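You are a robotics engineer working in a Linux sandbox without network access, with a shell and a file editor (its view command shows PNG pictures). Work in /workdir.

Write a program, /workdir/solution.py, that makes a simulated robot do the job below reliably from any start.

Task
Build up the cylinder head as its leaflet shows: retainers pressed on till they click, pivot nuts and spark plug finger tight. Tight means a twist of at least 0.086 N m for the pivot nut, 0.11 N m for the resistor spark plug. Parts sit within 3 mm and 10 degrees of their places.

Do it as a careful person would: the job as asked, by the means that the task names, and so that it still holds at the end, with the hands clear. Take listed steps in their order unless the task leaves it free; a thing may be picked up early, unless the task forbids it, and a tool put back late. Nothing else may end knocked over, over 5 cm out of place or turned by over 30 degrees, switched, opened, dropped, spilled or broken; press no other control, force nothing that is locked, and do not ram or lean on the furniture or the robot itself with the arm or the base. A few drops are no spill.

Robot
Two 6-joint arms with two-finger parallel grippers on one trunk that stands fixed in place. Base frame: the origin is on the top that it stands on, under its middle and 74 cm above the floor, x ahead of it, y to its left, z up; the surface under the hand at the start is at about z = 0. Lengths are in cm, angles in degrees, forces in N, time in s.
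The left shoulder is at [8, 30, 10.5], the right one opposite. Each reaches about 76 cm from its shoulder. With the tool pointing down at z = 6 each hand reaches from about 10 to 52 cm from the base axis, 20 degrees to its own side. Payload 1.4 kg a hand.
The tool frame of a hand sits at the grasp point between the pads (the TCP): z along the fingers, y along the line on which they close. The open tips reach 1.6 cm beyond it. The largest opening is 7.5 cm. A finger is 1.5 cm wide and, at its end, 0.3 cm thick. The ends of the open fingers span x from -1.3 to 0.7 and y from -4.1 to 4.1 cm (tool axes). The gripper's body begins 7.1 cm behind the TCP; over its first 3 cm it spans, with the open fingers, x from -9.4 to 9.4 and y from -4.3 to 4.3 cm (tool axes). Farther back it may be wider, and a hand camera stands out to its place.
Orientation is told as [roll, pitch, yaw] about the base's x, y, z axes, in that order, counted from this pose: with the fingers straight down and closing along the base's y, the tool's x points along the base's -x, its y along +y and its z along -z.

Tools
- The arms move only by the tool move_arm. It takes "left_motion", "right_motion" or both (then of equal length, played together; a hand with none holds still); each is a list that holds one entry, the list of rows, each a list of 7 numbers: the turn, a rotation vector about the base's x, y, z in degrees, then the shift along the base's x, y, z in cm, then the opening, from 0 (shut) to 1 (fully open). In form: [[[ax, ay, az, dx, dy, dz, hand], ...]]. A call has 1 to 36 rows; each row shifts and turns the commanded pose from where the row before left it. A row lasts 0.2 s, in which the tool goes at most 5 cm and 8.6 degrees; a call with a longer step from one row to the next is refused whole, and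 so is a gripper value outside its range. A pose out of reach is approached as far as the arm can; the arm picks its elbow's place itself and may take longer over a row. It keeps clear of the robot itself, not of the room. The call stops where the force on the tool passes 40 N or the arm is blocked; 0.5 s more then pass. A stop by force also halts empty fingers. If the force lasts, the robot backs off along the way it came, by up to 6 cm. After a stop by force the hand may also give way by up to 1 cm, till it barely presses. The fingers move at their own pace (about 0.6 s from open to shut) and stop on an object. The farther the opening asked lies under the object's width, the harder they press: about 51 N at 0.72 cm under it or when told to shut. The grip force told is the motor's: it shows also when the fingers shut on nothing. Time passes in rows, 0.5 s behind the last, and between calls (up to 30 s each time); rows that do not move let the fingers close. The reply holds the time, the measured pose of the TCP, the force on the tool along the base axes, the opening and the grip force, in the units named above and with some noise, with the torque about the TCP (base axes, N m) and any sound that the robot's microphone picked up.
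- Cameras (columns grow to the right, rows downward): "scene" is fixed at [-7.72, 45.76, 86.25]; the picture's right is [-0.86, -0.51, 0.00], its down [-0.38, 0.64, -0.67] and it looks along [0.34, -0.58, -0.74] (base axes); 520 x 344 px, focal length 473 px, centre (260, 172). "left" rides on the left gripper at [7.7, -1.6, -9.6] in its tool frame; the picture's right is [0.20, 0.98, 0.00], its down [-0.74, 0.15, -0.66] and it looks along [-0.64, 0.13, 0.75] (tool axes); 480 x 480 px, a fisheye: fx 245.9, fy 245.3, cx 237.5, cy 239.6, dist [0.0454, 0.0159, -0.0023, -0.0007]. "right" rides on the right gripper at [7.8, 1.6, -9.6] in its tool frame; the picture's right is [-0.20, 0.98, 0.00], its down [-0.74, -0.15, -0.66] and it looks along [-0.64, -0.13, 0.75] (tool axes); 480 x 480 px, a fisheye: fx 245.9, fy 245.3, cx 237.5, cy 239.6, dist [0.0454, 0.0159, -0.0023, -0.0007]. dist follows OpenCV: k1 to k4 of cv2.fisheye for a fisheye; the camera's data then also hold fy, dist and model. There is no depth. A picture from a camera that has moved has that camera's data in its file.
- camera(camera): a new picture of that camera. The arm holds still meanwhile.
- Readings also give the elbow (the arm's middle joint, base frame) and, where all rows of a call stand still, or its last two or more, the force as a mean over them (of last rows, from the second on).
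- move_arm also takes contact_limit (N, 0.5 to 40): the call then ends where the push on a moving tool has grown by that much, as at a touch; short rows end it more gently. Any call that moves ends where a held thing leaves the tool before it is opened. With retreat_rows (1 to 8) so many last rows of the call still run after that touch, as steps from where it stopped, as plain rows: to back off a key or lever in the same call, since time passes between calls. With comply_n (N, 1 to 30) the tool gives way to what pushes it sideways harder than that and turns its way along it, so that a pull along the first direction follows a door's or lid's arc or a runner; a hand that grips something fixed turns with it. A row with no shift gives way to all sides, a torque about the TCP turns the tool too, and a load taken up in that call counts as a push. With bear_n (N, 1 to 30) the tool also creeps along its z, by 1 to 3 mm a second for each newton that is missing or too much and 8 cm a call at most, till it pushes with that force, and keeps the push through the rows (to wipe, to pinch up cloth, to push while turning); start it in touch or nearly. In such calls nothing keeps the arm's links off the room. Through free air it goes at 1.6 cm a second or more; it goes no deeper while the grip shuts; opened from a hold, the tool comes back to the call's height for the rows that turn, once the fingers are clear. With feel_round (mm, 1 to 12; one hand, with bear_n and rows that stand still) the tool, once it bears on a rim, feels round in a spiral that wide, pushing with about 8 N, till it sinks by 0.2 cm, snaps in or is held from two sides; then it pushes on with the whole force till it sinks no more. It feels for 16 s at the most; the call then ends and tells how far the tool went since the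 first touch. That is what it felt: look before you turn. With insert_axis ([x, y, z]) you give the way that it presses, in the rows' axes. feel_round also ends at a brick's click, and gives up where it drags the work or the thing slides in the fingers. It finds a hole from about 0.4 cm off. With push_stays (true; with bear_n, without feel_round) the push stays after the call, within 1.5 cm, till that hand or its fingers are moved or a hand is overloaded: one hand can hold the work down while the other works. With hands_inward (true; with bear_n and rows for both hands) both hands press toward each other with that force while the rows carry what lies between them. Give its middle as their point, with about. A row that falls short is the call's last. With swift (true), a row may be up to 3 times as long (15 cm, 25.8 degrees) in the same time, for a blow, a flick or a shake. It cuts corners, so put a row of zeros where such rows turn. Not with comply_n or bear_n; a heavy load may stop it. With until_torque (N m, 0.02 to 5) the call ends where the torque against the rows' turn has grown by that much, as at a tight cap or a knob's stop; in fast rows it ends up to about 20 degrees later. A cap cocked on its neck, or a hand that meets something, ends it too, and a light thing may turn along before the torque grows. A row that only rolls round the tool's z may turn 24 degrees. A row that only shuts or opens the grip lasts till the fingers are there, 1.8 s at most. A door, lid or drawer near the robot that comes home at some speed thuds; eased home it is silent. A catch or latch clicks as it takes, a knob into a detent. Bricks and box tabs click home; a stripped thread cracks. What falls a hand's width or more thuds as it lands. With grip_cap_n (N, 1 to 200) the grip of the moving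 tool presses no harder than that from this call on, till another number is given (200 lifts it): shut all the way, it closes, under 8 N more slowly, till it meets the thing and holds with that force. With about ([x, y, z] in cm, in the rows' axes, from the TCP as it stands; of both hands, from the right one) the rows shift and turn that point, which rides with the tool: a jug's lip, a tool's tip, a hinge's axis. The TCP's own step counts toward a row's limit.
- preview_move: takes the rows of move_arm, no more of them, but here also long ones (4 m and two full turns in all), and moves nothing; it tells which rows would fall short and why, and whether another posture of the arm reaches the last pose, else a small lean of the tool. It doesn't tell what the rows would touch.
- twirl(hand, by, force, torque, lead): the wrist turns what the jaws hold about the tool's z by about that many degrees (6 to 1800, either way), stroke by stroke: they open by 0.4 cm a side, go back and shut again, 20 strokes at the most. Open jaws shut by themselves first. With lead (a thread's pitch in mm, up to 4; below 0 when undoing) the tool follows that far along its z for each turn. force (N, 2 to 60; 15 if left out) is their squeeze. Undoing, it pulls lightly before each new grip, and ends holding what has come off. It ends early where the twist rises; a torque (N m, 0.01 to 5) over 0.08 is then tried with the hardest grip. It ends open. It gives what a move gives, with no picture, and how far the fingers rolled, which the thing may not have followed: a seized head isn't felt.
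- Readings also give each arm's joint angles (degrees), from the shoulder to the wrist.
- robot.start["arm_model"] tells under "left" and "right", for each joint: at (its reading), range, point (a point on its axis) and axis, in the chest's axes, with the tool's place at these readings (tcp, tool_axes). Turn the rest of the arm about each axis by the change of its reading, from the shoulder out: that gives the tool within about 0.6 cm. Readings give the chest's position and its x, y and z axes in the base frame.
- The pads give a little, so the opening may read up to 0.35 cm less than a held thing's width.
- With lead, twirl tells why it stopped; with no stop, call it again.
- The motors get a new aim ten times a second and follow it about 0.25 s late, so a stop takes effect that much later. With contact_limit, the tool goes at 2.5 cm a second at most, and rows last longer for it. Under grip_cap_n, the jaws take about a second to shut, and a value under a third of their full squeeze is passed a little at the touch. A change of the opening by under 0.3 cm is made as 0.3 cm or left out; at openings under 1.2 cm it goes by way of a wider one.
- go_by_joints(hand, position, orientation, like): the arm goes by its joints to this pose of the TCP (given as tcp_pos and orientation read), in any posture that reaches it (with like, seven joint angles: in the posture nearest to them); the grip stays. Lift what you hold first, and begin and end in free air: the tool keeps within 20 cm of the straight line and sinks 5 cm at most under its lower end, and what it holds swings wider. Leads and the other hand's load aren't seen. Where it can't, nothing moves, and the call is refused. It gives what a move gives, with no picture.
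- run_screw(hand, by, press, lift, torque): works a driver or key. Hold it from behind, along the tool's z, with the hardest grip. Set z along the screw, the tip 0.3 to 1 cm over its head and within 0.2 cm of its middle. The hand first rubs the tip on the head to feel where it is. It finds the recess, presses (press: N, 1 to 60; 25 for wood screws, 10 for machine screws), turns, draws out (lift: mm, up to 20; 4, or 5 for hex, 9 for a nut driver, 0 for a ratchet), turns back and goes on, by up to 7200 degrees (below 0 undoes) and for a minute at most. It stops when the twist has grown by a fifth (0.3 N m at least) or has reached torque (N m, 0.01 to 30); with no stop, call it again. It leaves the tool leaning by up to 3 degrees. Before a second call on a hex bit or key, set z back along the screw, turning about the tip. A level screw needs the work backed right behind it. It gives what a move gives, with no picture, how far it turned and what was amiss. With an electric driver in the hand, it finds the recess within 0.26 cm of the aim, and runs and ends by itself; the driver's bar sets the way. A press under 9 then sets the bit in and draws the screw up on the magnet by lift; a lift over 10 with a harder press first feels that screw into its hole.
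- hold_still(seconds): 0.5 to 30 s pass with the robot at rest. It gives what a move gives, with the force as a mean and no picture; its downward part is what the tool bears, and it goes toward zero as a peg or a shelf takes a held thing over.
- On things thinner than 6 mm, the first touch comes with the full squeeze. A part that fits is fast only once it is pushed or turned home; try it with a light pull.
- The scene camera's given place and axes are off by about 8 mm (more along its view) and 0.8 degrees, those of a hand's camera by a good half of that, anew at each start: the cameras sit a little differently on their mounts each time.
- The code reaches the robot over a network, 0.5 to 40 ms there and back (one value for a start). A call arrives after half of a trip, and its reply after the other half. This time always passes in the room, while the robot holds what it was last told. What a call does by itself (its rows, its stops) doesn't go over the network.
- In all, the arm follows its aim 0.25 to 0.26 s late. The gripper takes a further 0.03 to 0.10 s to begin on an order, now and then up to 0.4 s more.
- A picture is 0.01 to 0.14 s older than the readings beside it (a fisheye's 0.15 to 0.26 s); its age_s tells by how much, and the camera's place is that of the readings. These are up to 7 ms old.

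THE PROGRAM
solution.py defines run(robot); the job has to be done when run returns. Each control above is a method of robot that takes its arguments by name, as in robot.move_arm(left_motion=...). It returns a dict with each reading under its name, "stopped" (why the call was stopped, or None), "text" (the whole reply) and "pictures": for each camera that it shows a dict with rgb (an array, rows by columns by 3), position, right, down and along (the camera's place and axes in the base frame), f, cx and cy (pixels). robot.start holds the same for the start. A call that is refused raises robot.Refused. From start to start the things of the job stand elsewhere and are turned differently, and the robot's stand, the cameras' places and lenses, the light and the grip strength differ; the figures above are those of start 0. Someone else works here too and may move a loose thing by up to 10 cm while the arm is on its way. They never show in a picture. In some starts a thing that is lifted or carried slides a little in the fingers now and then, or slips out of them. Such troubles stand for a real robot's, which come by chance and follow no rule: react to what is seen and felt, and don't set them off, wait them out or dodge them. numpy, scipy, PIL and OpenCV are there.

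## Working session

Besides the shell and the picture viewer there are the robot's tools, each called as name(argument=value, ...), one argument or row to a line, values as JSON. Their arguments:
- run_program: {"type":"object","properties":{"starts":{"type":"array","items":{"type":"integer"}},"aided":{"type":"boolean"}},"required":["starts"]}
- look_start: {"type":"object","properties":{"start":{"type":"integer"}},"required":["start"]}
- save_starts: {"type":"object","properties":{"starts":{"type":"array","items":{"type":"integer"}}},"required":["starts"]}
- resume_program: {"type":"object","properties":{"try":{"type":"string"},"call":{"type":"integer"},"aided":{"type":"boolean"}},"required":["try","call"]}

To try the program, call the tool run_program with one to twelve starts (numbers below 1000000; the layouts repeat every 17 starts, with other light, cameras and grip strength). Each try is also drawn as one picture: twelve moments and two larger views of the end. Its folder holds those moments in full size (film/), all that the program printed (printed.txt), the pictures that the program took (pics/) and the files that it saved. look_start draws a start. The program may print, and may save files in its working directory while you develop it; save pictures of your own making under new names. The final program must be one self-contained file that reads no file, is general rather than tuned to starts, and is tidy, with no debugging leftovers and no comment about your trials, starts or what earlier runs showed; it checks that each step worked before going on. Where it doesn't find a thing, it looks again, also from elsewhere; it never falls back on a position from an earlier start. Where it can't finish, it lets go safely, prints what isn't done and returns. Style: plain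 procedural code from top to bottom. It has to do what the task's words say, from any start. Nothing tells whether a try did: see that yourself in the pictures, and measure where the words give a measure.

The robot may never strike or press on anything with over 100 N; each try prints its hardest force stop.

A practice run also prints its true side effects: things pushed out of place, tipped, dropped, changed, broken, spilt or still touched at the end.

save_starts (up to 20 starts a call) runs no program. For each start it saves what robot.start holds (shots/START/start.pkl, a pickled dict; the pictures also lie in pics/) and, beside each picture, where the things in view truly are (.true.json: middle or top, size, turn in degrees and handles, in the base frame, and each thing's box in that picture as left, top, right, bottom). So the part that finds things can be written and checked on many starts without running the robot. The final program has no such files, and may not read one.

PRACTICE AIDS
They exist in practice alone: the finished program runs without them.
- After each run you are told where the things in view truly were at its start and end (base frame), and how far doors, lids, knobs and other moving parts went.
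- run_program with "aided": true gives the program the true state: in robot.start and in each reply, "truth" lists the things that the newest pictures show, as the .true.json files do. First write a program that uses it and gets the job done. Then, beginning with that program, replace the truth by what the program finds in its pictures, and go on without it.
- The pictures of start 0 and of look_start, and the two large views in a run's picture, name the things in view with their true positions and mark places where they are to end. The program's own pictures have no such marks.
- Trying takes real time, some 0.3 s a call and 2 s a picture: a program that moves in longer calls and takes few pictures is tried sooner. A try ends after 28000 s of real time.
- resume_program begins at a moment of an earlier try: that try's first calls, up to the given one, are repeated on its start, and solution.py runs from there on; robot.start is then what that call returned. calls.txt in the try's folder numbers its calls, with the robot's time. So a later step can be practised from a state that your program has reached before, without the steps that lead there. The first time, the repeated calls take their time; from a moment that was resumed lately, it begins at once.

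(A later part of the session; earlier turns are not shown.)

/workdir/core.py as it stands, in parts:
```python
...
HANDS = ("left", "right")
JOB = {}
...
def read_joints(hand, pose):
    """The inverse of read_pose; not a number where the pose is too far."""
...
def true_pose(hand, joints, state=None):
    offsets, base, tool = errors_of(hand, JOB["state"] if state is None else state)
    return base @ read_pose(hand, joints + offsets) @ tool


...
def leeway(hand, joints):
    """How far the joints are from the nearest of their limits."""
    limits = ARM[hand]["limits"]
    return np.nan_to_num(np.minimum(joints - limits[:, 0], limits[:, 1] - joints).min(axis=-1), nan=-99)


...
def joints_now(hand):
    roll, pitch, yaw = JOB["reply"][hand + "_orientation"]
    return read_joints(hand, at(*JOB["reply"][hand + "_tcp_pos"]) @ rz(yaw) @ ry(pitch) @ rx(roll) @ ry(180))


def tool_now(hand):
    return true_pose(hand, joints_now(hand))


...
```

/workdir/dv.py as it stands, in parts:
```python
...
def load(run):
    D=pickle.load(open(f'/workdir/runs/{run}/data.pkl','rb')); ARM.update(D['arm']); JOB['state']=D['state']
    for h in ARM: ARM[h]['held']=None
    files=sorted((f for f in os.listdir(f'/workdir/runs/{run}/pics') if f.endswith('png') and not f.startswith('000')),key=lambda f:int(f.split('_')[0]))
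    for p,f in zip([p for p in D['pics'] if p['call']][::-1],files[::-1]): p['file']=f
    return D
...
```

```bash
cd /workdir && cat dv.py show.py && ls runs | tail -20
```

```text
"""development harness: traces core.run"""
import sys,pickle,time,copy,os,json,traceback
sys.path.insert(0,'/workdir')
import numpy as np, core
from core import *
np.set_printoptions(precision=2,suppress=True,linewidth=200)
NAMES={'push rod guide':'guide','valve spring':'spring','push rod':'rod','rocker arm':'rocker','spring retainer':'retainer','pivot nut':'nut','resistor spark plug':'plug','cylinder head leaflet':'leaflet'}
LOG=dict(views=[],calls=0,truth=None,stack=[],replies=[],infit=0)
def say(*a): print(f"[{LOG['calls']}]"+' '*len(LOG['stack']),*a)
class Spy:
    def __init__(s,robot,start=None): s.robot=robot; s.start=start or robot.start; s.Refused=robot.Refused; LOG['truth']=robot.start.get('truth')
    def __getattr__(s,n):
        def f(**k):
            try: r=getattr(s.robot,n)(**k)
            except s.Refused as e: say('REFUSED',n,e); raise
            LOG['calls']+=1
            if r.get('truth'): LOG['truth']=r['truth']
            LOG['replies'].append((LOG['calls'],n,'/'.join(LOG['stack']),{a:b for a,b in r.items() if a not in('pictures','truth','arm_model')},{h:ARM[h].get('command') for h in ARM}))
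            if n!='camera':
                odd=[l for l in r['text'].split('\n') if l and not l.startswith(('left_','right_','chest','time_s','left joints','right joints','stops so'))]
                if odd: say('!',n,'/'.join(LOG['stack']),odd)
            return r
        return f
_view_of=core.view_of
def view_of2(hand,picture):
    v=_view_of(hand,picture)
    if 'view_from' not in LOG['stack']:
        v.update(tag='/'.join(LOG['stack'][-2:]),call=LOG['calls'],truth=LOG['truth'],state=JOB['state'].copy(),mount=ARM[hand].get('mount'),fits=[],
             things=[{k:x for k,x in t.items() if k!='shape'} for t in THINGS],heads={h:ARM[h].get('head') for h in ARM},held={h:next((i for i,t in enumerate(THINGS) if t is ARM[h]['held']),None) for h in ARM},
             reply={a:b for a,b in JOB['reply'].items() if a.startswith(HANDS)}); LOG['views'].append(v)
        for old in LOG['views'][:-40]:
            if 'rgb' in old and old['call']>LOG.get('keep',1e9): old.pop('rgb'); old.pop('image')
    return v
core.view_of=view_of2
def kind_of(form): return next((k for k,s in SHAPES.items() if s is form),'hand')
def wrap_fit(name):
    f=getattr(core,name)
    def g(view,form,*a,**k):
        LOG['infit']+=1
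        try: r=f(view,form,*a,**k)
        finally: LOG['infit']-=1
        if not LOG['infit'] and 'fits' in view:
            if 'see_in_hand' not in LOG['stack']: view['fits'].append((kind_of(form),r[0],r[1])); LOG['score_'+('head' if form is SHAPES['head'] else 'part')]=r[1]
        return r
    setattr(core,name,g)
wrap_fit('fit'); wrap_fit('search')
def short(x):
    if isinstance(x,dict): return x.get('kind') or x.get('hand') or '{}'
    if isinstance(x,np.ndarray): return str(x[:3,3]) if x.shape==(4,4) else str(x) if x.size<7 else f'<{x.shape}>'
    if isinstance(x,(float,np.floating)): return f'{x:.2f}'
    if isinstance(x,(tuple,list)): return '('+','.join(map(short,x))+')' if len(x)<6 else f'<{len(x)}>'
    return str(x)
def trace(name,after=None,enter=False):
    if not hasattr(core,name): return
    f=getattr(core,name)
    def g(*a,**k):
        if enter: say(name,*map(short,a),'...')
        LOG['stack'].append(name); t=time.process_time()
        try: r=f(*a,**k)
        finally: LOG['stack'].pop()
        t=time.process_time()-t
        x=after(r,*a) if after else ''
        if x is not None: say(name,*([] if enter else map(short,a)),'->',short(r),x,f'({t:.0f}s)' if t>2 else '')
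        return r
    setattr(core,name,g)
quiet=lambda *a:None
def status(h):
    r=JOB['reply']; return f"F {r[h+'_force']} w {r[h+'_grip_width']}"
def tr(kind,near=None):
    T=[t for t in LOG['truth'] or [] if NAMES.get(t['name'])==kind]
    if near is not None and T: T=[min(T,key=lambda t:norm(np.array(t['centre'])-near))]
    return ' '.join(f"T{t['centre']} y{t['yaw']} t{t['tilt']} z{t['foot_top_z']}" for t in T)
def trt(thing): return tr(thing['kind'],middle_of(thing))
def listing(*a): return '\n'+'\n'.join(f"      {t['kind']} {middle_of(t)} {t.get('merit',0):.2f} {trt(t)}" for t in loose_things())
def descr_move(r,thing,place):
    if r[1] is None: return ''
    g=grasps_of(thing['kind']); g=g[r[2]%len(g)]; z=(thing['pose']@g['reaching'])[:3,2]
    return f"at {middle_of(thing)} lean {np.degrees(np.arccos(-z[2])):.0f} tilt {g.get('tilt')} w {g['width']}"
def loc(r,h,*a):
    t=ARM[h]['held']; return f"tilt {r[:2,2]*57.3} s {LOG.get('score_head',0):.2f} {LOG.get('score_part',0):.2f} ih {to_step(at(z=-1)@t['in_hand']@inv(at(z=-1)@t['gripped']))[[0,1,2,4]]} {status(h)} {trt(t)}"
for n in ('view_from','align','settle','wiggle','reach_for','next_view','let_go','park','calibrate_arm','look_out','scan'): trace(n,quiet)
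def in_hand(r,view,others=()):
    a=ARM[view['hand']]; pose=inv(a['mount'])@a['held']['in_hand']; LOG['score_part']=r
    for v,link,_ in [(view,np.eye(4),0),*others]: v['fits'].append((a['held']['kind'],link@pose,r))
trace('see_in_hand',in_hand)
trace('travel',lambda r,*a:None if r else 'NO WAY')
trace('see_head',lambda r,*a:None if r else f"score {LOG['score_head']:.2f}")
trace('see_on_table',lambda r,v,t,*a:f"{LOG['score_part']:.2f} {middle_of(t)}"+('' if r else ' '+trt(t)))
trace('find_head',lambda r:f"{JOB['state'][36:]} {[t['pose'][:2,3] for t in things_of('leaflet')]} {tr('leaflet')}")
trace('find_stand',lambda r,*a:f"{[t['pose'][:2,3] for t in things_of('rod')]} {tr('rod')}")
trace('survey',listing); trace('choose_move',descr_move); trace('locate',loc)
trace('pick',lambda r,h,t,*a:status(h)+' '+trt(t)); trace('feel_table',lambda r,h,*a:f"{carry(tool_now(h),hand_shape(round(width_now(h),1))['corners'])[:,2].min():.2f}")
for n in ('set_down','empty_hand','make_room','watch','press','choose_turn','tighten','insert','pass_gates','check_part','seated','clear_off','take_off'): trace(n)
def ckpt(name):
    J={k:v for k,v in JOB.items() if k not in('robot','reply')}
    pickle.dump((J,ARM,THINGS,LOG['calls'],{k:v for k,v in JOB['robot'].start.items()}),open(f'ck{name}.pkl','wb'))
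STEPS=[(kind,place) for kind,part in PARTS.items() for place in part['places']]
_fit_part=core.fit_part
def fit_part2(kind,place,*a):
    n=STEPS.index((kind,place)); ckpt(n); LOG.setdefault('keep',LOG['calls']); print(f"=== step {n} {kind} {place} call {LOG['calls']} t {JOB['reply']['time_s']} cpu {time.process_time():.0f}")
    if n>=LOG.get('stop',99): raise StopIteration
    return _fit_part(kind,place,*a)
core.fit_part=fit_part2
def save():
    pickle.dump(dict(pics=[{k:x for k,x in v.items() if k not in('image','rgb')} for v in LOG['views']],arm={h:{k:x for k,x in ARM[h].items() if k!='held'} for h in ARM},state=JOB.get('state'),replies=LOG['replies']),open('data.pkl','wb'))
def guarded(f):
    out=sys.stdout; sys.stdout=open('log.txt','w',buffering=1)
    try: f()
    except StopIteration: pass
    except Exception: print(traceback.format_exc())
    finally: save(); print('END calls',LOG['calls'],'pics',len(LOG['views']),'t',JOB['reply']['time_s'],'cpu',round(time.process_time())); sys.stdout=out; print(*[l for l in open('log.txt') if l.startswith(('Not done','END','FAILED'))],sep='')
def run(robot): guarded(lambda:core.run(Spy(robot)))
def restore(robot,run,n):
    J,A,T,c,start=pickle.load(open(f'/workdir/runs/{run}/ck{n}.pkl','rb')); JOB.update(J,robot=Spy(robot,start),reply=robot.start); ARM.update(A); THINGS[:]=T; LOG['calls']=c
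    for t in THINGS: t['shape']=SHAPES[t['kind']]
def resume(robot,run,n,stop=99):
    restore(robot,run,n); LOG['stop']=stop
    def go():
        for s in STEPS[n:]:
            if not core.fit_part(*s): print('FAILED',s); break
        for h in HANDS: core.empty_hand(h); core.park(h)
    guarded(go)
def true_part(t):
    k=NAMES[t['name']]; x,y,z=t['centre']; yaw=t['yaw']
    if k=='guide': return at(x,y)@rz(yaw+90)@at(-1)
    if k=='rocker': return at(x,y)@rz(yaw+90)@at(.2)
    if k=='nut': return at(x,y,.75)@rz(yaw-90)@ry(90)@at(z=-1.15)
    if k=='plug': return at(x,y,.97)@rz(yaw-90)@ry(90)@at(z=-3.65)
    if k=='rod': return at(x,y,.4)
    if k=='leaflet': return at(x,y)@rz(yaw+90)
    return at(x,y)
class Fake:
    def __init__(s,start): s.start=start
def offline(start):
    """set up the state from a saved start, with a perfect calibration"""
    d=pickle.load(open(f'/workdir/shots/{start}/start.pkl','rb'))
    T=json.load(open(f'/workdir/shots/{start}/pics/000_scene.true.json'))['things']
    JOB.update(reply=d,robot=Fake(d),state=np.zeros(39),floor=3,random=np.random.default_rng(0)); THINGS.clear(); add_thing('mast',pose=at())
    for h in HANDS: learn_arm(h,d); ARM[h]['mount']=MOUNT[h]; add_thing('shoulder',pose=at(*ARM[h]['base']))
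    rods=np.mean([t['centre'] for t in T if t['name']=='push rod'],axis=0)
    JOB['state'][36:38]=rods[:2]-[4.1,-17.9]
    add_thing('head',on_head=at()); add_thing('stand',pose=at(*rods[:2]))
    for t in T:
        k=NAMES[t['name']]; add_thing(k,pose=true_part(t),barred=[],**({} if k=='leaflet' else dict(hole=0) if k=='rod' else dict(merit=2)))
def load(run):
    D=pickle.load(open(f'/workdir/runs/{run}/data.pkl','rb')); ARM.update(D['arm']); JOB['state']=D['state']
    for h in ARM: ARM[h]['held']=None
    files=sorted((f for f in os.listdir(f'/workdir/runs/{run}/pics') if f.endswith('png') and not f.startswith('000')),key=lambda f:int(f.split('_')[0]))
    for p,f in zip([p for p in D['pics'] if p['call']][::-1],files[::-1]): p['file']=f
    return D
def enter(run,v):
    """the state in which a view was taken"""
    v['rgb']=cv2.imread(f"/workdir/runs/{run}/pics/{v['file']}")[:,:,::-1].copy(); v['image']=v['rgb'].astype(np.float32)
    JOB.update(state=v['state'].copy(),reply=v['reply']); THINGS[:]=[dict(t,shape=SHAPES[t['kind']]) for t in v['things']]
    for h in ARM: ARM[h]['head']=v['heads'].get(h); ARM[h]['held']=None if v['held'].get(h) is None else THINGS[v['held'][h]]
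    return v
"""show.py RUN calls cols [crop radius] -> v/a.png ; calls: python expr of call numbers, or a:b"""
from dv import *
run=sys.argv[1]; D=load(run); P=D['pics']; a=sys.argv[2]; cols=int(sys.argv[3]); R=int(sys.argv[4]) if len(sys.argv)>4 else 0
P=[p for p in P if int(a.split(':')[0])<=p['call']<=int(a.split(':')[1])] if ':' in a else [p for p in P if p['call'] in list(eval(a+','))]
I=[]; S=400 if cols>3 else 480
for v in P:
    enter(run,v); im=v['rgb'][:,:,::-1]; k=4 if R else 2; im=cv2.resize(im,None,fx=k,fy=k,interpolation=cv2.INTER_CUBIC); c=np.array([240,300.])
    for kind,pose,score in v['fits']:
        if kind=='hand': continue
        e=edge_points(v,SHAPES[kind],pose,[],2.5 if R else 3)
        if not os.environ.get('BARE'):
            for p in e['pixels']: cv2.circle(im,tuple(((p+.5)*k-.5).round().astype(int).tolist()),1,(0,255,0) if kind=='head' else (0,0,255),-1)
        if len(e['pixels']): c=e['pixels'].mean(0)
    if R:
        c=c.clip(R,480-R).astype(int); im=im[(c[1]-R)*k:(c[1]+R)*k,(c[0]-R)*k:(c[0]+R)*k]
    im=cv2.resize(im,(S,S),interpolation=cv2.INTER_AREA)
    cv2.putText(im,f"{v['call']} {v['hand'][0]} {v['tag']} "+' '.join(f'{s:.2f}' for _,_,s in v['fits'][-3:]),(3,S-6),0,.45,(0,255,255),1); I.append(im)
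I+=[0*I[0]]*(-len(I)%cols)
cv2.imwrite('/workdir/v/a.png',np.vstack([np.hstack(I[k:k+cols]) for k in range(0,len(I),cols)]))
027_start19
027_start21
027_start22
027_start23
027_start24
027_start25
027_start26
028_start6
029_start0
029_start1
029_start10
029_start11
029_start12
029_start2
029_start3
029_start4
029_start5
029_start6
029_start7
029_start9
```

```bash
cd /workdir && ls runs/029_start0 | head -30; for s in 0 1 5 6; do echo "== $s"; f=runs/029_start$s/log.txt; [ -f $f ] || f=runs/029_start$s/printed.txt; grep -n "=== step" $f | cut -c1-100; done
```

```text
calls.txt
ck0.pkl
ck1.pkl
data.pkl
film
film.png
log.txt
pics
printed.txt
solution.py
== 0
14:=== step 0 guide (0, 0) call 51 t 118.5 cpu 26
42:=== step 1 spring (-2.5, -2.1) call 110 t 208.7 cpu 32
== 1
14:=== step 0 guide (0, 0) call 55 t 131.1 cpu 22
40:=== step 1 spring (-2.5, -2.1) call 107 t 216.1 cpu 28
65:=== step 2 spring (-2.5, 2.1) call 176 t 313.6 cpu 34
96:=== step 3 retainer (-2.5, -2.1) call 228 t 396.3 cpu 37
114:=== step 4 retainer (-2.5, 2.1) call 274 t 463.1 cpu 41
== 5
14:=== step 0 guide (0, 0) call 56 t 141.1 cpu 28
42:=== step 1 spring (-2.5, -2.1) call 129 t 258.3 cpu 34
100:=== step 2 spring (-2.5, 2.1) call 288 t 517.0 cpu 46
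133:=== step 3 retainer (-2.5, -2.1) call 395 t 757.0 cpu 62
151:=== step 4 retainer (-2.5, 2.1) call 441 t 825.0 cpu 65
178:=== step 5 rod (2.0, -2.1) call 515 t 946.4 cpu 69
195:=== step 6 rod (2.0, 2.1) call 557 t 1004.2 cpu 72
211:=== step 7 rocker (0, -2.1) call 599 t 1060.5 cpu 75
237:=== step 8 rocker (0, 2.1) call 654 t 1134.8 cpu 80
263:=== step 9 nut (0, -2.1) call 712 t 1224.8 cpu 85
== 6
14:=== step 0 guide (0, 0) call 60 t 149.8 cpu 24
64:=== step 1 spring (-2.5, -2.1) call 142 t 229.9 cpu 31
81:=== step 2 spring (-2.5, 2.1) call 181 t 289.8 cpu 35
```

View /workdir/start0/pics/000_scene.png

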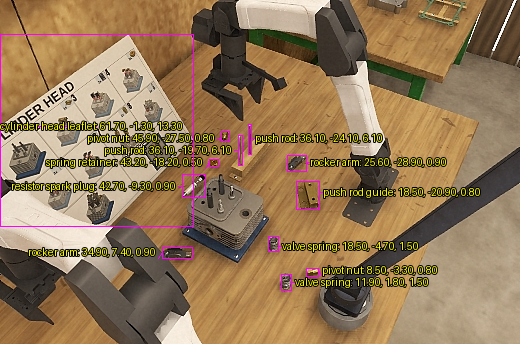

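```bash
cd /workdir && sed -n '42,100p' runs/029_start0/log.txt | cut -c1-210
```

```text
=== step 1 spring (-2.5, -2.1) call 110 t 208.7 cpu 32
[110] choose_move spring (-2.50,-2.10) -> (4.96,right,444,None) at [19.88 -4.8   1.5 ] lean 20 tilt 0 w 2.1 
[110] choose_move spring (-2.50,-2.10) -> (4.90,right,533,None) at [12.94  2.1   1.5 ] lean 15 tilt 0 w 2.1 
[112]   ! move_arm pick/travel ['stopped in row 8 (right hand): the held thing left the tool; the commanded pose is now the measured one']
[112]  travel right [12.88  1.87  6.47] 3.30 -> False NO WAY 
[112] pick right spring 533 -> False F [-1.3, -0.4, -0.3] w 5.54 T[11.9, 1.8, 1.5] y93.0 t0 z[0.0, 3.0] 
[112] choose_move spring (-2.50,-2.10) -> (4.96,right,444,None) at [19.88 -4.8   1.5 ] lean 20 tilt 0 w 2.1 
[112] choose_move spring (-2.50,-2.10) -> (4.90,right,551,None) at [12.94  2.1   1.5 ] lean 15 tilt 0 w 2.1 
[113]   ! move_arm pick/travel ['stopped in row 21 (right hand): the force on the tool passed its limit at 44 N (the readings are from after the stop); the commanded pose is now the measured one']
[113]  travel right [12.94  1.87  6.47] 3.30 -> False NO WAY 
[113] pick right spring 551 -> False F [0.9, -1.4, 4.0] w 3.94 T[11.9, 1.8, 1.5] y93.0 t0 z[0.0, 3.0] 
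[113] choose_move spring (-2.50,-2.10) -> (4.96,right,444,None) at [19.88 -4.8   1.5 ] lean 20 tilt 0 w 2.1 
[113] choose_move spring (-2.50,-2.10) -> (4.90,right,515,None) at [12.94  2.1   1.5 ] lean 15 tilt 0 w 2.1 
[114]   ! move_arm pick/travel ['stopped in row 10 (right hand): the held thing left the tool; the commanded pose is now the measured one']
[114]  travel right [12.82  1.9   6.47] 3.30 -> False NO WAY 
[114] pick right spring 515 -> False F [0.2, 0.1, 0.4] w 3.19 T[11.9, 1.8, 1.5] y93.0 t0 z[0.0, 3.0] 
[114] choose_move spring (-2.50,-2.10) -> (4.96,right,444,None) at [19.88 -4.8   1.5 ] lean 20 tilt 0 w 2.1 
[114] choose_move spring (-2.50,-2.10) -> (4.91,right,569,None) at [12.94  2.1   1.5 ] lean 15 tilt 0 w 2.1 
[116]   see_on_table right spring 25 -> False 0.27 [12.94  2.1   1.5 ] T[13.7, -4.0, 1.5] y93.0 t0 z[0.0, 3.0] 
[117] pick right spring 569 -> False F [0.2, -1.6, -0.5] w 3.19 T[13.7, -4.0, 1.5] y93.0 t0 z[0.0, 3.0] 
[117] choose_move spring (-2.50,-2.10) -> (4.96,right,444,None) at [19.88 -4.8   1.5 ] lean 20 tilt 0 w 2.1 
[119]   see_on_table right spring 25 -> True 0.54 [20.66 -4.8   1.5 ] 
[121]   see_on_table right spring 6 -> True 0.61 [20.19 -4.72  1.5 ] 
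[126]   feel_table right spring -> True 0.48 
[127]   see_on_table right spring 4 -> True 0.49 [19.87 -4.67  1.98] 
[129]   see_on_table right spring 4 -> True 0.53 [20.93 -4.76  1.98] 
[130] pick right spring 444 -> False F [0.3, 0.2, -0.7] w 3.19 T[18.4, -4.8, 1.5] y-126.0 t0 z[0.0, 3.0] 
[130] choose_move spring (-2.50,-2.10) -> (5.00,right,635,None) at [20.93 -4.76  1.98] lean 15 tilt 0 w 2.1 
[133]   see_on_table right spring 25 -> True 0.66 [20.07 -4.95  1.98] 
[135]   see_on_table right spring 6 -> True 0.55 [19.84 -4.92  1.98] 
[138]   feel_table right spring -> True 0.09 
[139]   see_on_table right spring 4 -> True 0.52 [20.08 -4.97  2.07] 
[141]   see_on_table right spring 4 -> True 0.54 [19.81 -4.84  2.07] 
[142] pick right spring 635 -> False F [1.0, 1.0, -1.1] w 3.19 T[18.4, -4.7, 1.5] y-127.0 t0 z[0.0, 3.0] 
[142] choose_move spring (-2.50,-2.10) -> (4.94,right,443,None) at [19.81 -4.84  2.07] lean 15 tilt 0 w 2.1 
[145]   see_on_table right spring 25 -> True 0.50 [20.1  -4.87  2.07] 
[147]   see_on_table right spring 6 -> True 0.56 [20.05 -4.78  2.07] 
[153]   feel_table right spring -> False 1.05 
[154] pick right spring 443 -> False F [-0.6, -0.7, -0.7] w 3.19 T[18.4, -4.7, 1.5] y-127.0 t0 z[0.0, 3.0] 
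[154] choose_move spring (-2.50,-2.10) -> (4.99,right,858,None) at [20.05 -4.78  2.07] lean 20 tilt 0 w 2.1 
[156]   see_on_table right spring 25 -> True 0.56 [19.91 -4.75  2.06] 
[158]   see_on_table right spring 6 -> True 0.63 [19.57 -4.6   2.06] 
[162]   feel_table right spring -> True 0.36 
[163]   see_on_table right spring 4 -> True 0.41 [18.94 -4.37  2.42] 
[165]   see_on_table right spring 4 -> True 0.49 [18.9  -4.34  2.42] 
[166] pick right spring 858 -> False F [0.9, 0.2, -0.5] w 3.19 T[18.4, -4.7, 1.5] y-128.0 t0 z[0.0, 3.0] 
[166] choose_move spring (-2.50,-2.10) -> (4.90,right,515,None) at [18.9  -4.34  2.42] lean 15 tilt 0 w 2.1 
[168]   see_on_table right spring 25 -> True 0.50 [19.71 -4.78  2.42] 
[170]   see_on_table right spring 6 -> True 0.55 [19.64 -5.09  2.42] 
[174]   feel_table right spring -> False 1.16 
[175] pick right spring 515 -> False F [0.4, 0.5, -0.9] w 3.19 T[18.2, -4.6, 1.5] y-129.0 t0 z[0.0, 3.0] 
[175] choose_move spring (-2.50,-2.10) -> (4.91,right,533,None) at [19.64 -5.09  2.42] lean 15 tilt 0 w 2.1 
[177]   see_on_table right spring 25 -> True 0.53 [19.47 -5.09  2.42] 
[179]   see_on_table right spring 6 -> True 0.57 [19.46 -4.98  2.42] 
[184]   feel_table right spring -> True 0.11 
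[185]   see_on_table right spring 4 -> False 0.39 [19.39 -5.14  2.53] T[18.2, -4.6, 1.5] y-129.0 t0 z[0.0, 3.0] 
[186] pick right spring 533 -> False F [0.1, 0.3, -0.9] w 3.19 T[18.1, -4.5, 1.5] y-127.0 t0 z[0.0, 3.0] 
[195] survey (spring) [19.39 -5.14  2.53] -> None 
      rocker [36.32  6.88  0.84] 1.64 T[34.9, 7.4, 0.9] y-61.0 t0 z[0.0, 1.7]
```

```bash
cd /workdir && sed -n '114,150p' runs/029_start1/log.txt | cut -c1-200; echo; sed -n '263,295p' runs/029_start5/log.txt | cut -c1-200
```

```text
=== step 4 retainer (-2.5, 2.1) call 274 t 463.1 cpu 41
[274] choose_move retainer (-2.50,2.10) -> (4.78,left,47,None) at [47.61 10.48  0.45] lean 15 tilt 0 w 2.2 
[277]   see_on_table left retainer 25 -> True 0.84 [47.57 10.41  0.45] 
[279]   see_on_table left retainer 6 -> True 0.80 [47.62 10.4   0.45] 
[284]   feel_table left retainer -> True 0.12 
[285]   see_on_table left retainer 4 -> True 0.77 [47.39 10.25  0.57] 
[287]   see_on_table left retainer 4 -> True 0.75 [47.45 10.17  0.57] 
[288] pick left retainer 47 -> False F [-2.0, 1.6, -0.5] w 3.37 T[47.7, 10.2, 0.5] y-22.0 t0 z[0.0, 0.9] 
[288] choose_move retainer (-2.50,2.10) -> (4.82,left,335,None) at [47.45 10.17  0.57] lean 15 tilt 0 w 2.2 
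[290]   see_on_table left retainer 25 -> True 0.83 [47.58 10.67  0.57] 
[292]   see_on_table left retainer 6 -> True 0.81 [47.58 10.64  0.57] 
[295]   feel_table left retainer -> True 0.10 
[296]   see_on_table left retainer 4 -> True 0.73 [47.47 10.6   0.67] 
[298]   see_on_table left retainer 4 -> True 0.75 [47.46 10.6   0.67] 
[299] pick left retainer 335 -> False F [-2.2, 1.3, -0.7] w 3.37 T[47.7, 10.2, 0.5] y-22.0 t0 z[0.0, 0.9] 
[299] choose_move retainer (-2.50,2.10) -> (4.82,left,46,None) at [47.46 10.6   0.67] lean 10 tilt 0 w 2.2 
[302]   see_on_table left retainer 25 -> True 0.84 [47.36 10.26  0.67] 
[304]   see_on_table left retainer 6 -> True 0.82 [47.41 10.31  0.67] 
[307]   feel_table left retainer -> True 0.13 
[308]   see_on_table left retainer 4 -> True 0.77 [47.26 10.13  0.81] 
[310]   see_on_table left retainer 4 -> True 0.72 [47.31 10.22  0.81] 
[313] pick left retainer 46 -> False F [-2.0, 0.1, 0.2] w 3.4 T[47.7, 10.2, 0.5] y-22.0 t0 z[0.0, 0.9] 
[313] choose_move retainer (-2.50,2.10) -> (4.87,left,334,None) at [47.31 10.22  0.81] lean 10 tilt 0 w 2.2 
[315]   see_on_table left retainer 25 -> True 0.83 [47.55 10.93  0.81] 
[317]   see_on_table left retainer 6 -> True 0.79 [47.56 10.86  0.81] 
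[321]   feel_table left retainer -> True 0.12 
[322]   see_on_table left retainer 4 -> True 0.76 [47.46 10.78  0.92] 
[324]   see_on_table left retainer 4 -> True 0.77 [47.45 10.76  0.92] 
[325] pick left retainer 334 -> False F [-3.9, 1.3, -1.0] w 3.4 T[47.7, 10.2, 0.5] y-22.0 t0 z[0.0, 0.9] 
[325] choose_move retainer (-2.50,2.10) -> (4.90,left,48,None) at [47.45 10.76  0.92] lean 20 tilt 0 w 2.2 
[327]   see_on_table left retainer 25 -> True 0.77 [47.18 10.14  0.92] 
[329]   see_on_table left retainer 6 -> True 0.71 [47.16 10.05  0.92] 
[333]   feel_table left retainer -> True 0.07 
[334]   see_on_table left retainer 4 -> True 0.70 [46.84  9.77  0.99] 
[336]   see_on_table left retainer 4 -> True 0.77 [47.03  9.91  0.99] 
[337] pick left retainer 48 -> False F [0.0, 1.4, -1.2] w 3.4 T[47.7, 10.2, 0.5] y-22.0 t0 z[0.0, 0.9] 
[337] choose_move retainer (-2.50,2.10) -> (4.94,left,336,None) at [47.03  9.91  0.99] lean 20 tilt 0 w 2.2 

=== step 9 nut (0, -2.1) call 712 t 1224.8 cpu 85
[712] choose_move nut (0,-2.10) -> (7.08,right,318,None) at [ 30.69 -26.17   0.75] lean 40 tilt 0 w 1.73 
[712] choose_move nut (0,-2.10) -> (10.77,right,300,None) at [ 20.11 -15.86   0.75] lean 10 tilt 0 w 1.73 
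[715]   see_on_table right nut 25 -> True 0.57 [ 31.2  -26.21   0.75] 
[717]   see_on_table right nut 6 -> True 0.50 [ 31.17 -26.19   0.75] 
[718] pick right nut 318 -> False F [0.1, 0.4, -1.8] w 2.83 T[30.8, -25.6, 0.8] y-64.0 t90 z[0.0, 1.5] 
[718] choose_move nut (0,-2.10) -> (7.09,right,315,None) at [ 31.17 -26.19   0.75] lean 35 tilt 0 w 1.73 
[718] choose_move nut (0,-2.10) -> (10.77,right,300,None) at [ 20.11 -15.86   0.75] lean 10 tilt 0 w 1.73 
[720]   see_on_table right nut 25 -> True 0.69 [ 31.17 -26.17   0.75] 
[722]   see_on_table right nut 6 -> True 0.57 [ 31.2  -26.12   0.75] 
[726]   feel_table right nut -> True 0.16 
[727]   see_on_table right nut 4 -> True 0.46 [ 30.77 -26.51   0.91] 
[728] pick right nut 315 -> False F [-0.2, 0.8, -0.9] w 2.83 T[30.8, -25.6, 0.8] y-64.0 t90 z[0.0, 1.5] 
[728] choose_move nut (0,-2.10) -> (7.16,right,321,None) at [ 30.77 -26.51   0.91] lean 45 tilt 0 w 1.73 
[728] choose_move nut (0,-2.10) -> (10.77,right,300,None) at [ 20.11 -15.86   0.75] lean 10 tilt 0 w 1.73 
[730]   see_on_table right nut 25 -> True 0.52 [ 31.   -26.4    0.91] 
[732]   see_on_table right nut 6 -> True 0.51 [ 31.02 -26.32   0.91] 
[737]   feel_table right nut -> True 0.01 
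[738]   see_on_table right nut 4 -> False 0.34 [ 30.97 -26.33   0.91] T[30.8, -25.6, 0.8] y-64.0 t90 z[0.0, 1.5] 
[739] pick right nut 321 -> False F [0.1, 0.3, -1.0] w 2.83 T[30.8, -25.6, 0.8] y-64.0 t90 z[0.0, 1.5] 
[739] choose_move nut (0,-2.10) -> (10.77,right,300,None) at [ 20.11 -15.86   0.75] lean 10 tilt 0 w 1.73 
[741]   see_on_table right nut 25 -> True 0.62 [ 20.3  -15.83   0.75] 
[743]   see_on_table right nut 6 -> True 0.62 [ 20.36 -15.93   0.75] 
[749]   feel_table right nut -> True 0.08 
[750]   see_on_table right nut 4 -> True 0.62 [ 20.29 -15.97   0.83] 
[752]   see_on_table right nut 4 -> True 0.60 [ 20.4  -15.94   0.83] 
[753] pick right nut 300 -> False F [0.1, 0.3, -1.0] w 2.83 T[20.0, -15.5, 0.8] y-48.0 t90 z[0.0, 1.5] 
[753] choose_move nut (0,-2.10) -> (11.14,right,294,[ 32.   -43.18   0.75]) at [ 20.4  -15.94   0.83] lean 0 tilt 0 w 1.73 
[755]   see_on_table right nut 25 -> True 0.62 [ 20.17 -15.85   0.83] 
[757]   see_on_table right nut 6 -> True 0.64 [ 20.15 -15.78   0.83] 
[762]   feel_table right nut -> True 0.06 
[763]   see_on_table right nut 4 -> True 0.62 [ 20.23 -15.95   0.89] 
[765]   see_on_table right nut 4 -> True 0.60 [ 20.28 -15.97   0.89] 
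```

```bash
cd /workdir && cat > rp.py <<'EOF'
"""rp.py RUN a b [hand]: tool poses per call"""
from dv import *
run=sys.argv[1]; D=load(run); a,b=int(sys.argv[2]),int(sys.argv[3]); P=D['pics']
for c,n,st,r,cmd in D['replies']:
    if a<=c<=b:
        v=min(P,key=lambda p:abs(p['call']-c)); JOB['state']=v['state']; JOB['reply']=r
        if n=='camera': print(c,'camera',st); continue
        for h in sys.argv[4:] or HANDS:
            T=tool_now(h); C=true_pose(h,read_joints(h,cmd[h]))
            print(c,n[:4],st[-28:],h[0],T[:3,3],'z',T[:3,2],'lee',round(float(leeway(h,joints_now(h))),1),'F',r[h+'_force'],'w',r[h+'_grip_width'],'prevcmd',C[:3,3])
EOF
python3 rp.py 029_start1 275 299 left
```

```text
275 move pick/park/travel l [34.94 14.3  17.18] z [ 0.18 -0.01 -0.98] lee 8.6 F [-2.0, 0.7, -1.0] w 1.18 prevcmd [34.69 14.15 17.05]
276 move pick/travel l [47.78 10.19  5.57] z [ 0.23  0.13 -0.96] lee 20.7 F [-1.0, 1.1, -0.4] w 3.37 prevcmd [34.69 14.15 17.05]
277 camera pick/reach_for
278 move pick/reach_for l [47.55 10.27  3.88] z [ 0.22  0.13 -0.97] lee 23.9 F [0.9, 0.5, 1.0] w 3.37 prevcmd [47.67  9.99  5.17]
279 camera pick/reach_for
280 move pick/reach_for/settle l [47.64 10.27  4.08] z [ 0.23  0.13 -0.96] lee 23.6 F [0.9, 1.0, 0.1] w 3.37 prevcmd [47.24 10.11  3.96]
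281 move pick/reach_for/settle l [47.18 10.17  3.18] z [ 0.21  0.13 -0.97] lee 25.0 F [1.8, -1.0, 0.7] w 3.37 prevcmd [47.12  9.89  3.53]
282 move pick/reach_for/settle l [47.4  10.36  3.68] z [ 0.22  0.13 -0.97] lee 24.4 F [1.0, -1.2, 1.1] w 3.37 prevcmd [46.88  9.89  3.31]
283 move pick/reach_for/settle l [47.45 10.22  3.86] z [ 0.23  0.13 -0.97] lee 24.3 F [0.6, 0.8, 0.4] w 3.37 prevcmd [46.97  9.93  3.63]
284 move pick/reach_for/feel_table l [47.54 10.09  1.71] z [ 0.24  0.12 -0.96] lee 29.9 F [0.8, -0.8, 2.9] w 3.37 prevcmd [46.95  9.87  3.69]
285 camera pick/reach_for
286 move pick/reach_for l [47.43  9.99  2.72] z [ 0.23  0.12 -0.97] lee 27.5 F [1.5, -0.2, 0.1] w 3.37 prevcmd [46.95  9.87  0.8 ]
287 camera pick/reach_for
288 move pick l [47.86  9.81  6.07] z [ 0.24  0.12 -0.96] lee 20.7 F [-2.0, 1.6, -0.5] w 3.37 prevcmd [47.01  9.69  2.51]
289 move pick/travel l [47.71 10.55  5.41] z [ 0.   -0.26 -0.97] lee 18.3 F [0.4, -0.9, 1.2] w 3.37 prevcmd [47.38  9.64  6.13]
290 camera pick/reach_for
291 move pick/reach_for l [47.84 11.13  4.  ] z [ 0.   -0.26 -0.97] lee 21.0 F [2.9, -0.6, 0.0] w 3.37 prevcmd [47.45 10.65  4.75]
292 camera pick/reach_for
293 move pick/reach_for/settle l [47.85 11.02  4.08] z [ 0.   -0.26 -0.97] lee 21.0 F [1.1, -0.3, 0.7] w 3.37 prevcmd [47.66 11.11  4.09]
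294 move pick/reach_for/settle l [47.62 10.89  3.83] z [ 0.   -0.26 -0.97] lee 21.8 F [1.5, -0.2, 0.9] w 3.37 prevcmd [47.32 10.6   3.77]
295 move pick/reach_for/feel_table l [47.74 10.82  1.68] z [ 0.01 -0.26 -0.97] lee 27.2 F [1.0, 1.4, 3.5] w 3.37 prevcmd [47.11 10.54  3.66]
296 camera pick/reach_for
297 move pick/reach_for l [47.85 10.78  2.59] z [ 0.01 -0.26 -0.97] lee 24.5 F [-1.7, 1.4, -0.6] w 3.37 prevcmd [47.11 10.54  0.8 ]
298 camera pick/reach_for
299 move pick l [48.23 10.57  6.06] z [ 0.02 -0.27 -0.96] lee 17.7 F [-2.2, 1.3, -0.7] w 3.37 prevcmd [47.36 10.49  2.33]
```

```bash
cd /workdir && rm -f v/a.png && python3 show.py 029_start1 277:298 4 110
```

```text
(no output)
```

```bash
cd /workdir && rm -f v/a.png && BARE=1 python3 show.py 029_start0 "119,121,127,129,135,139,158,163" 4 45
```

```text
(no output)
```

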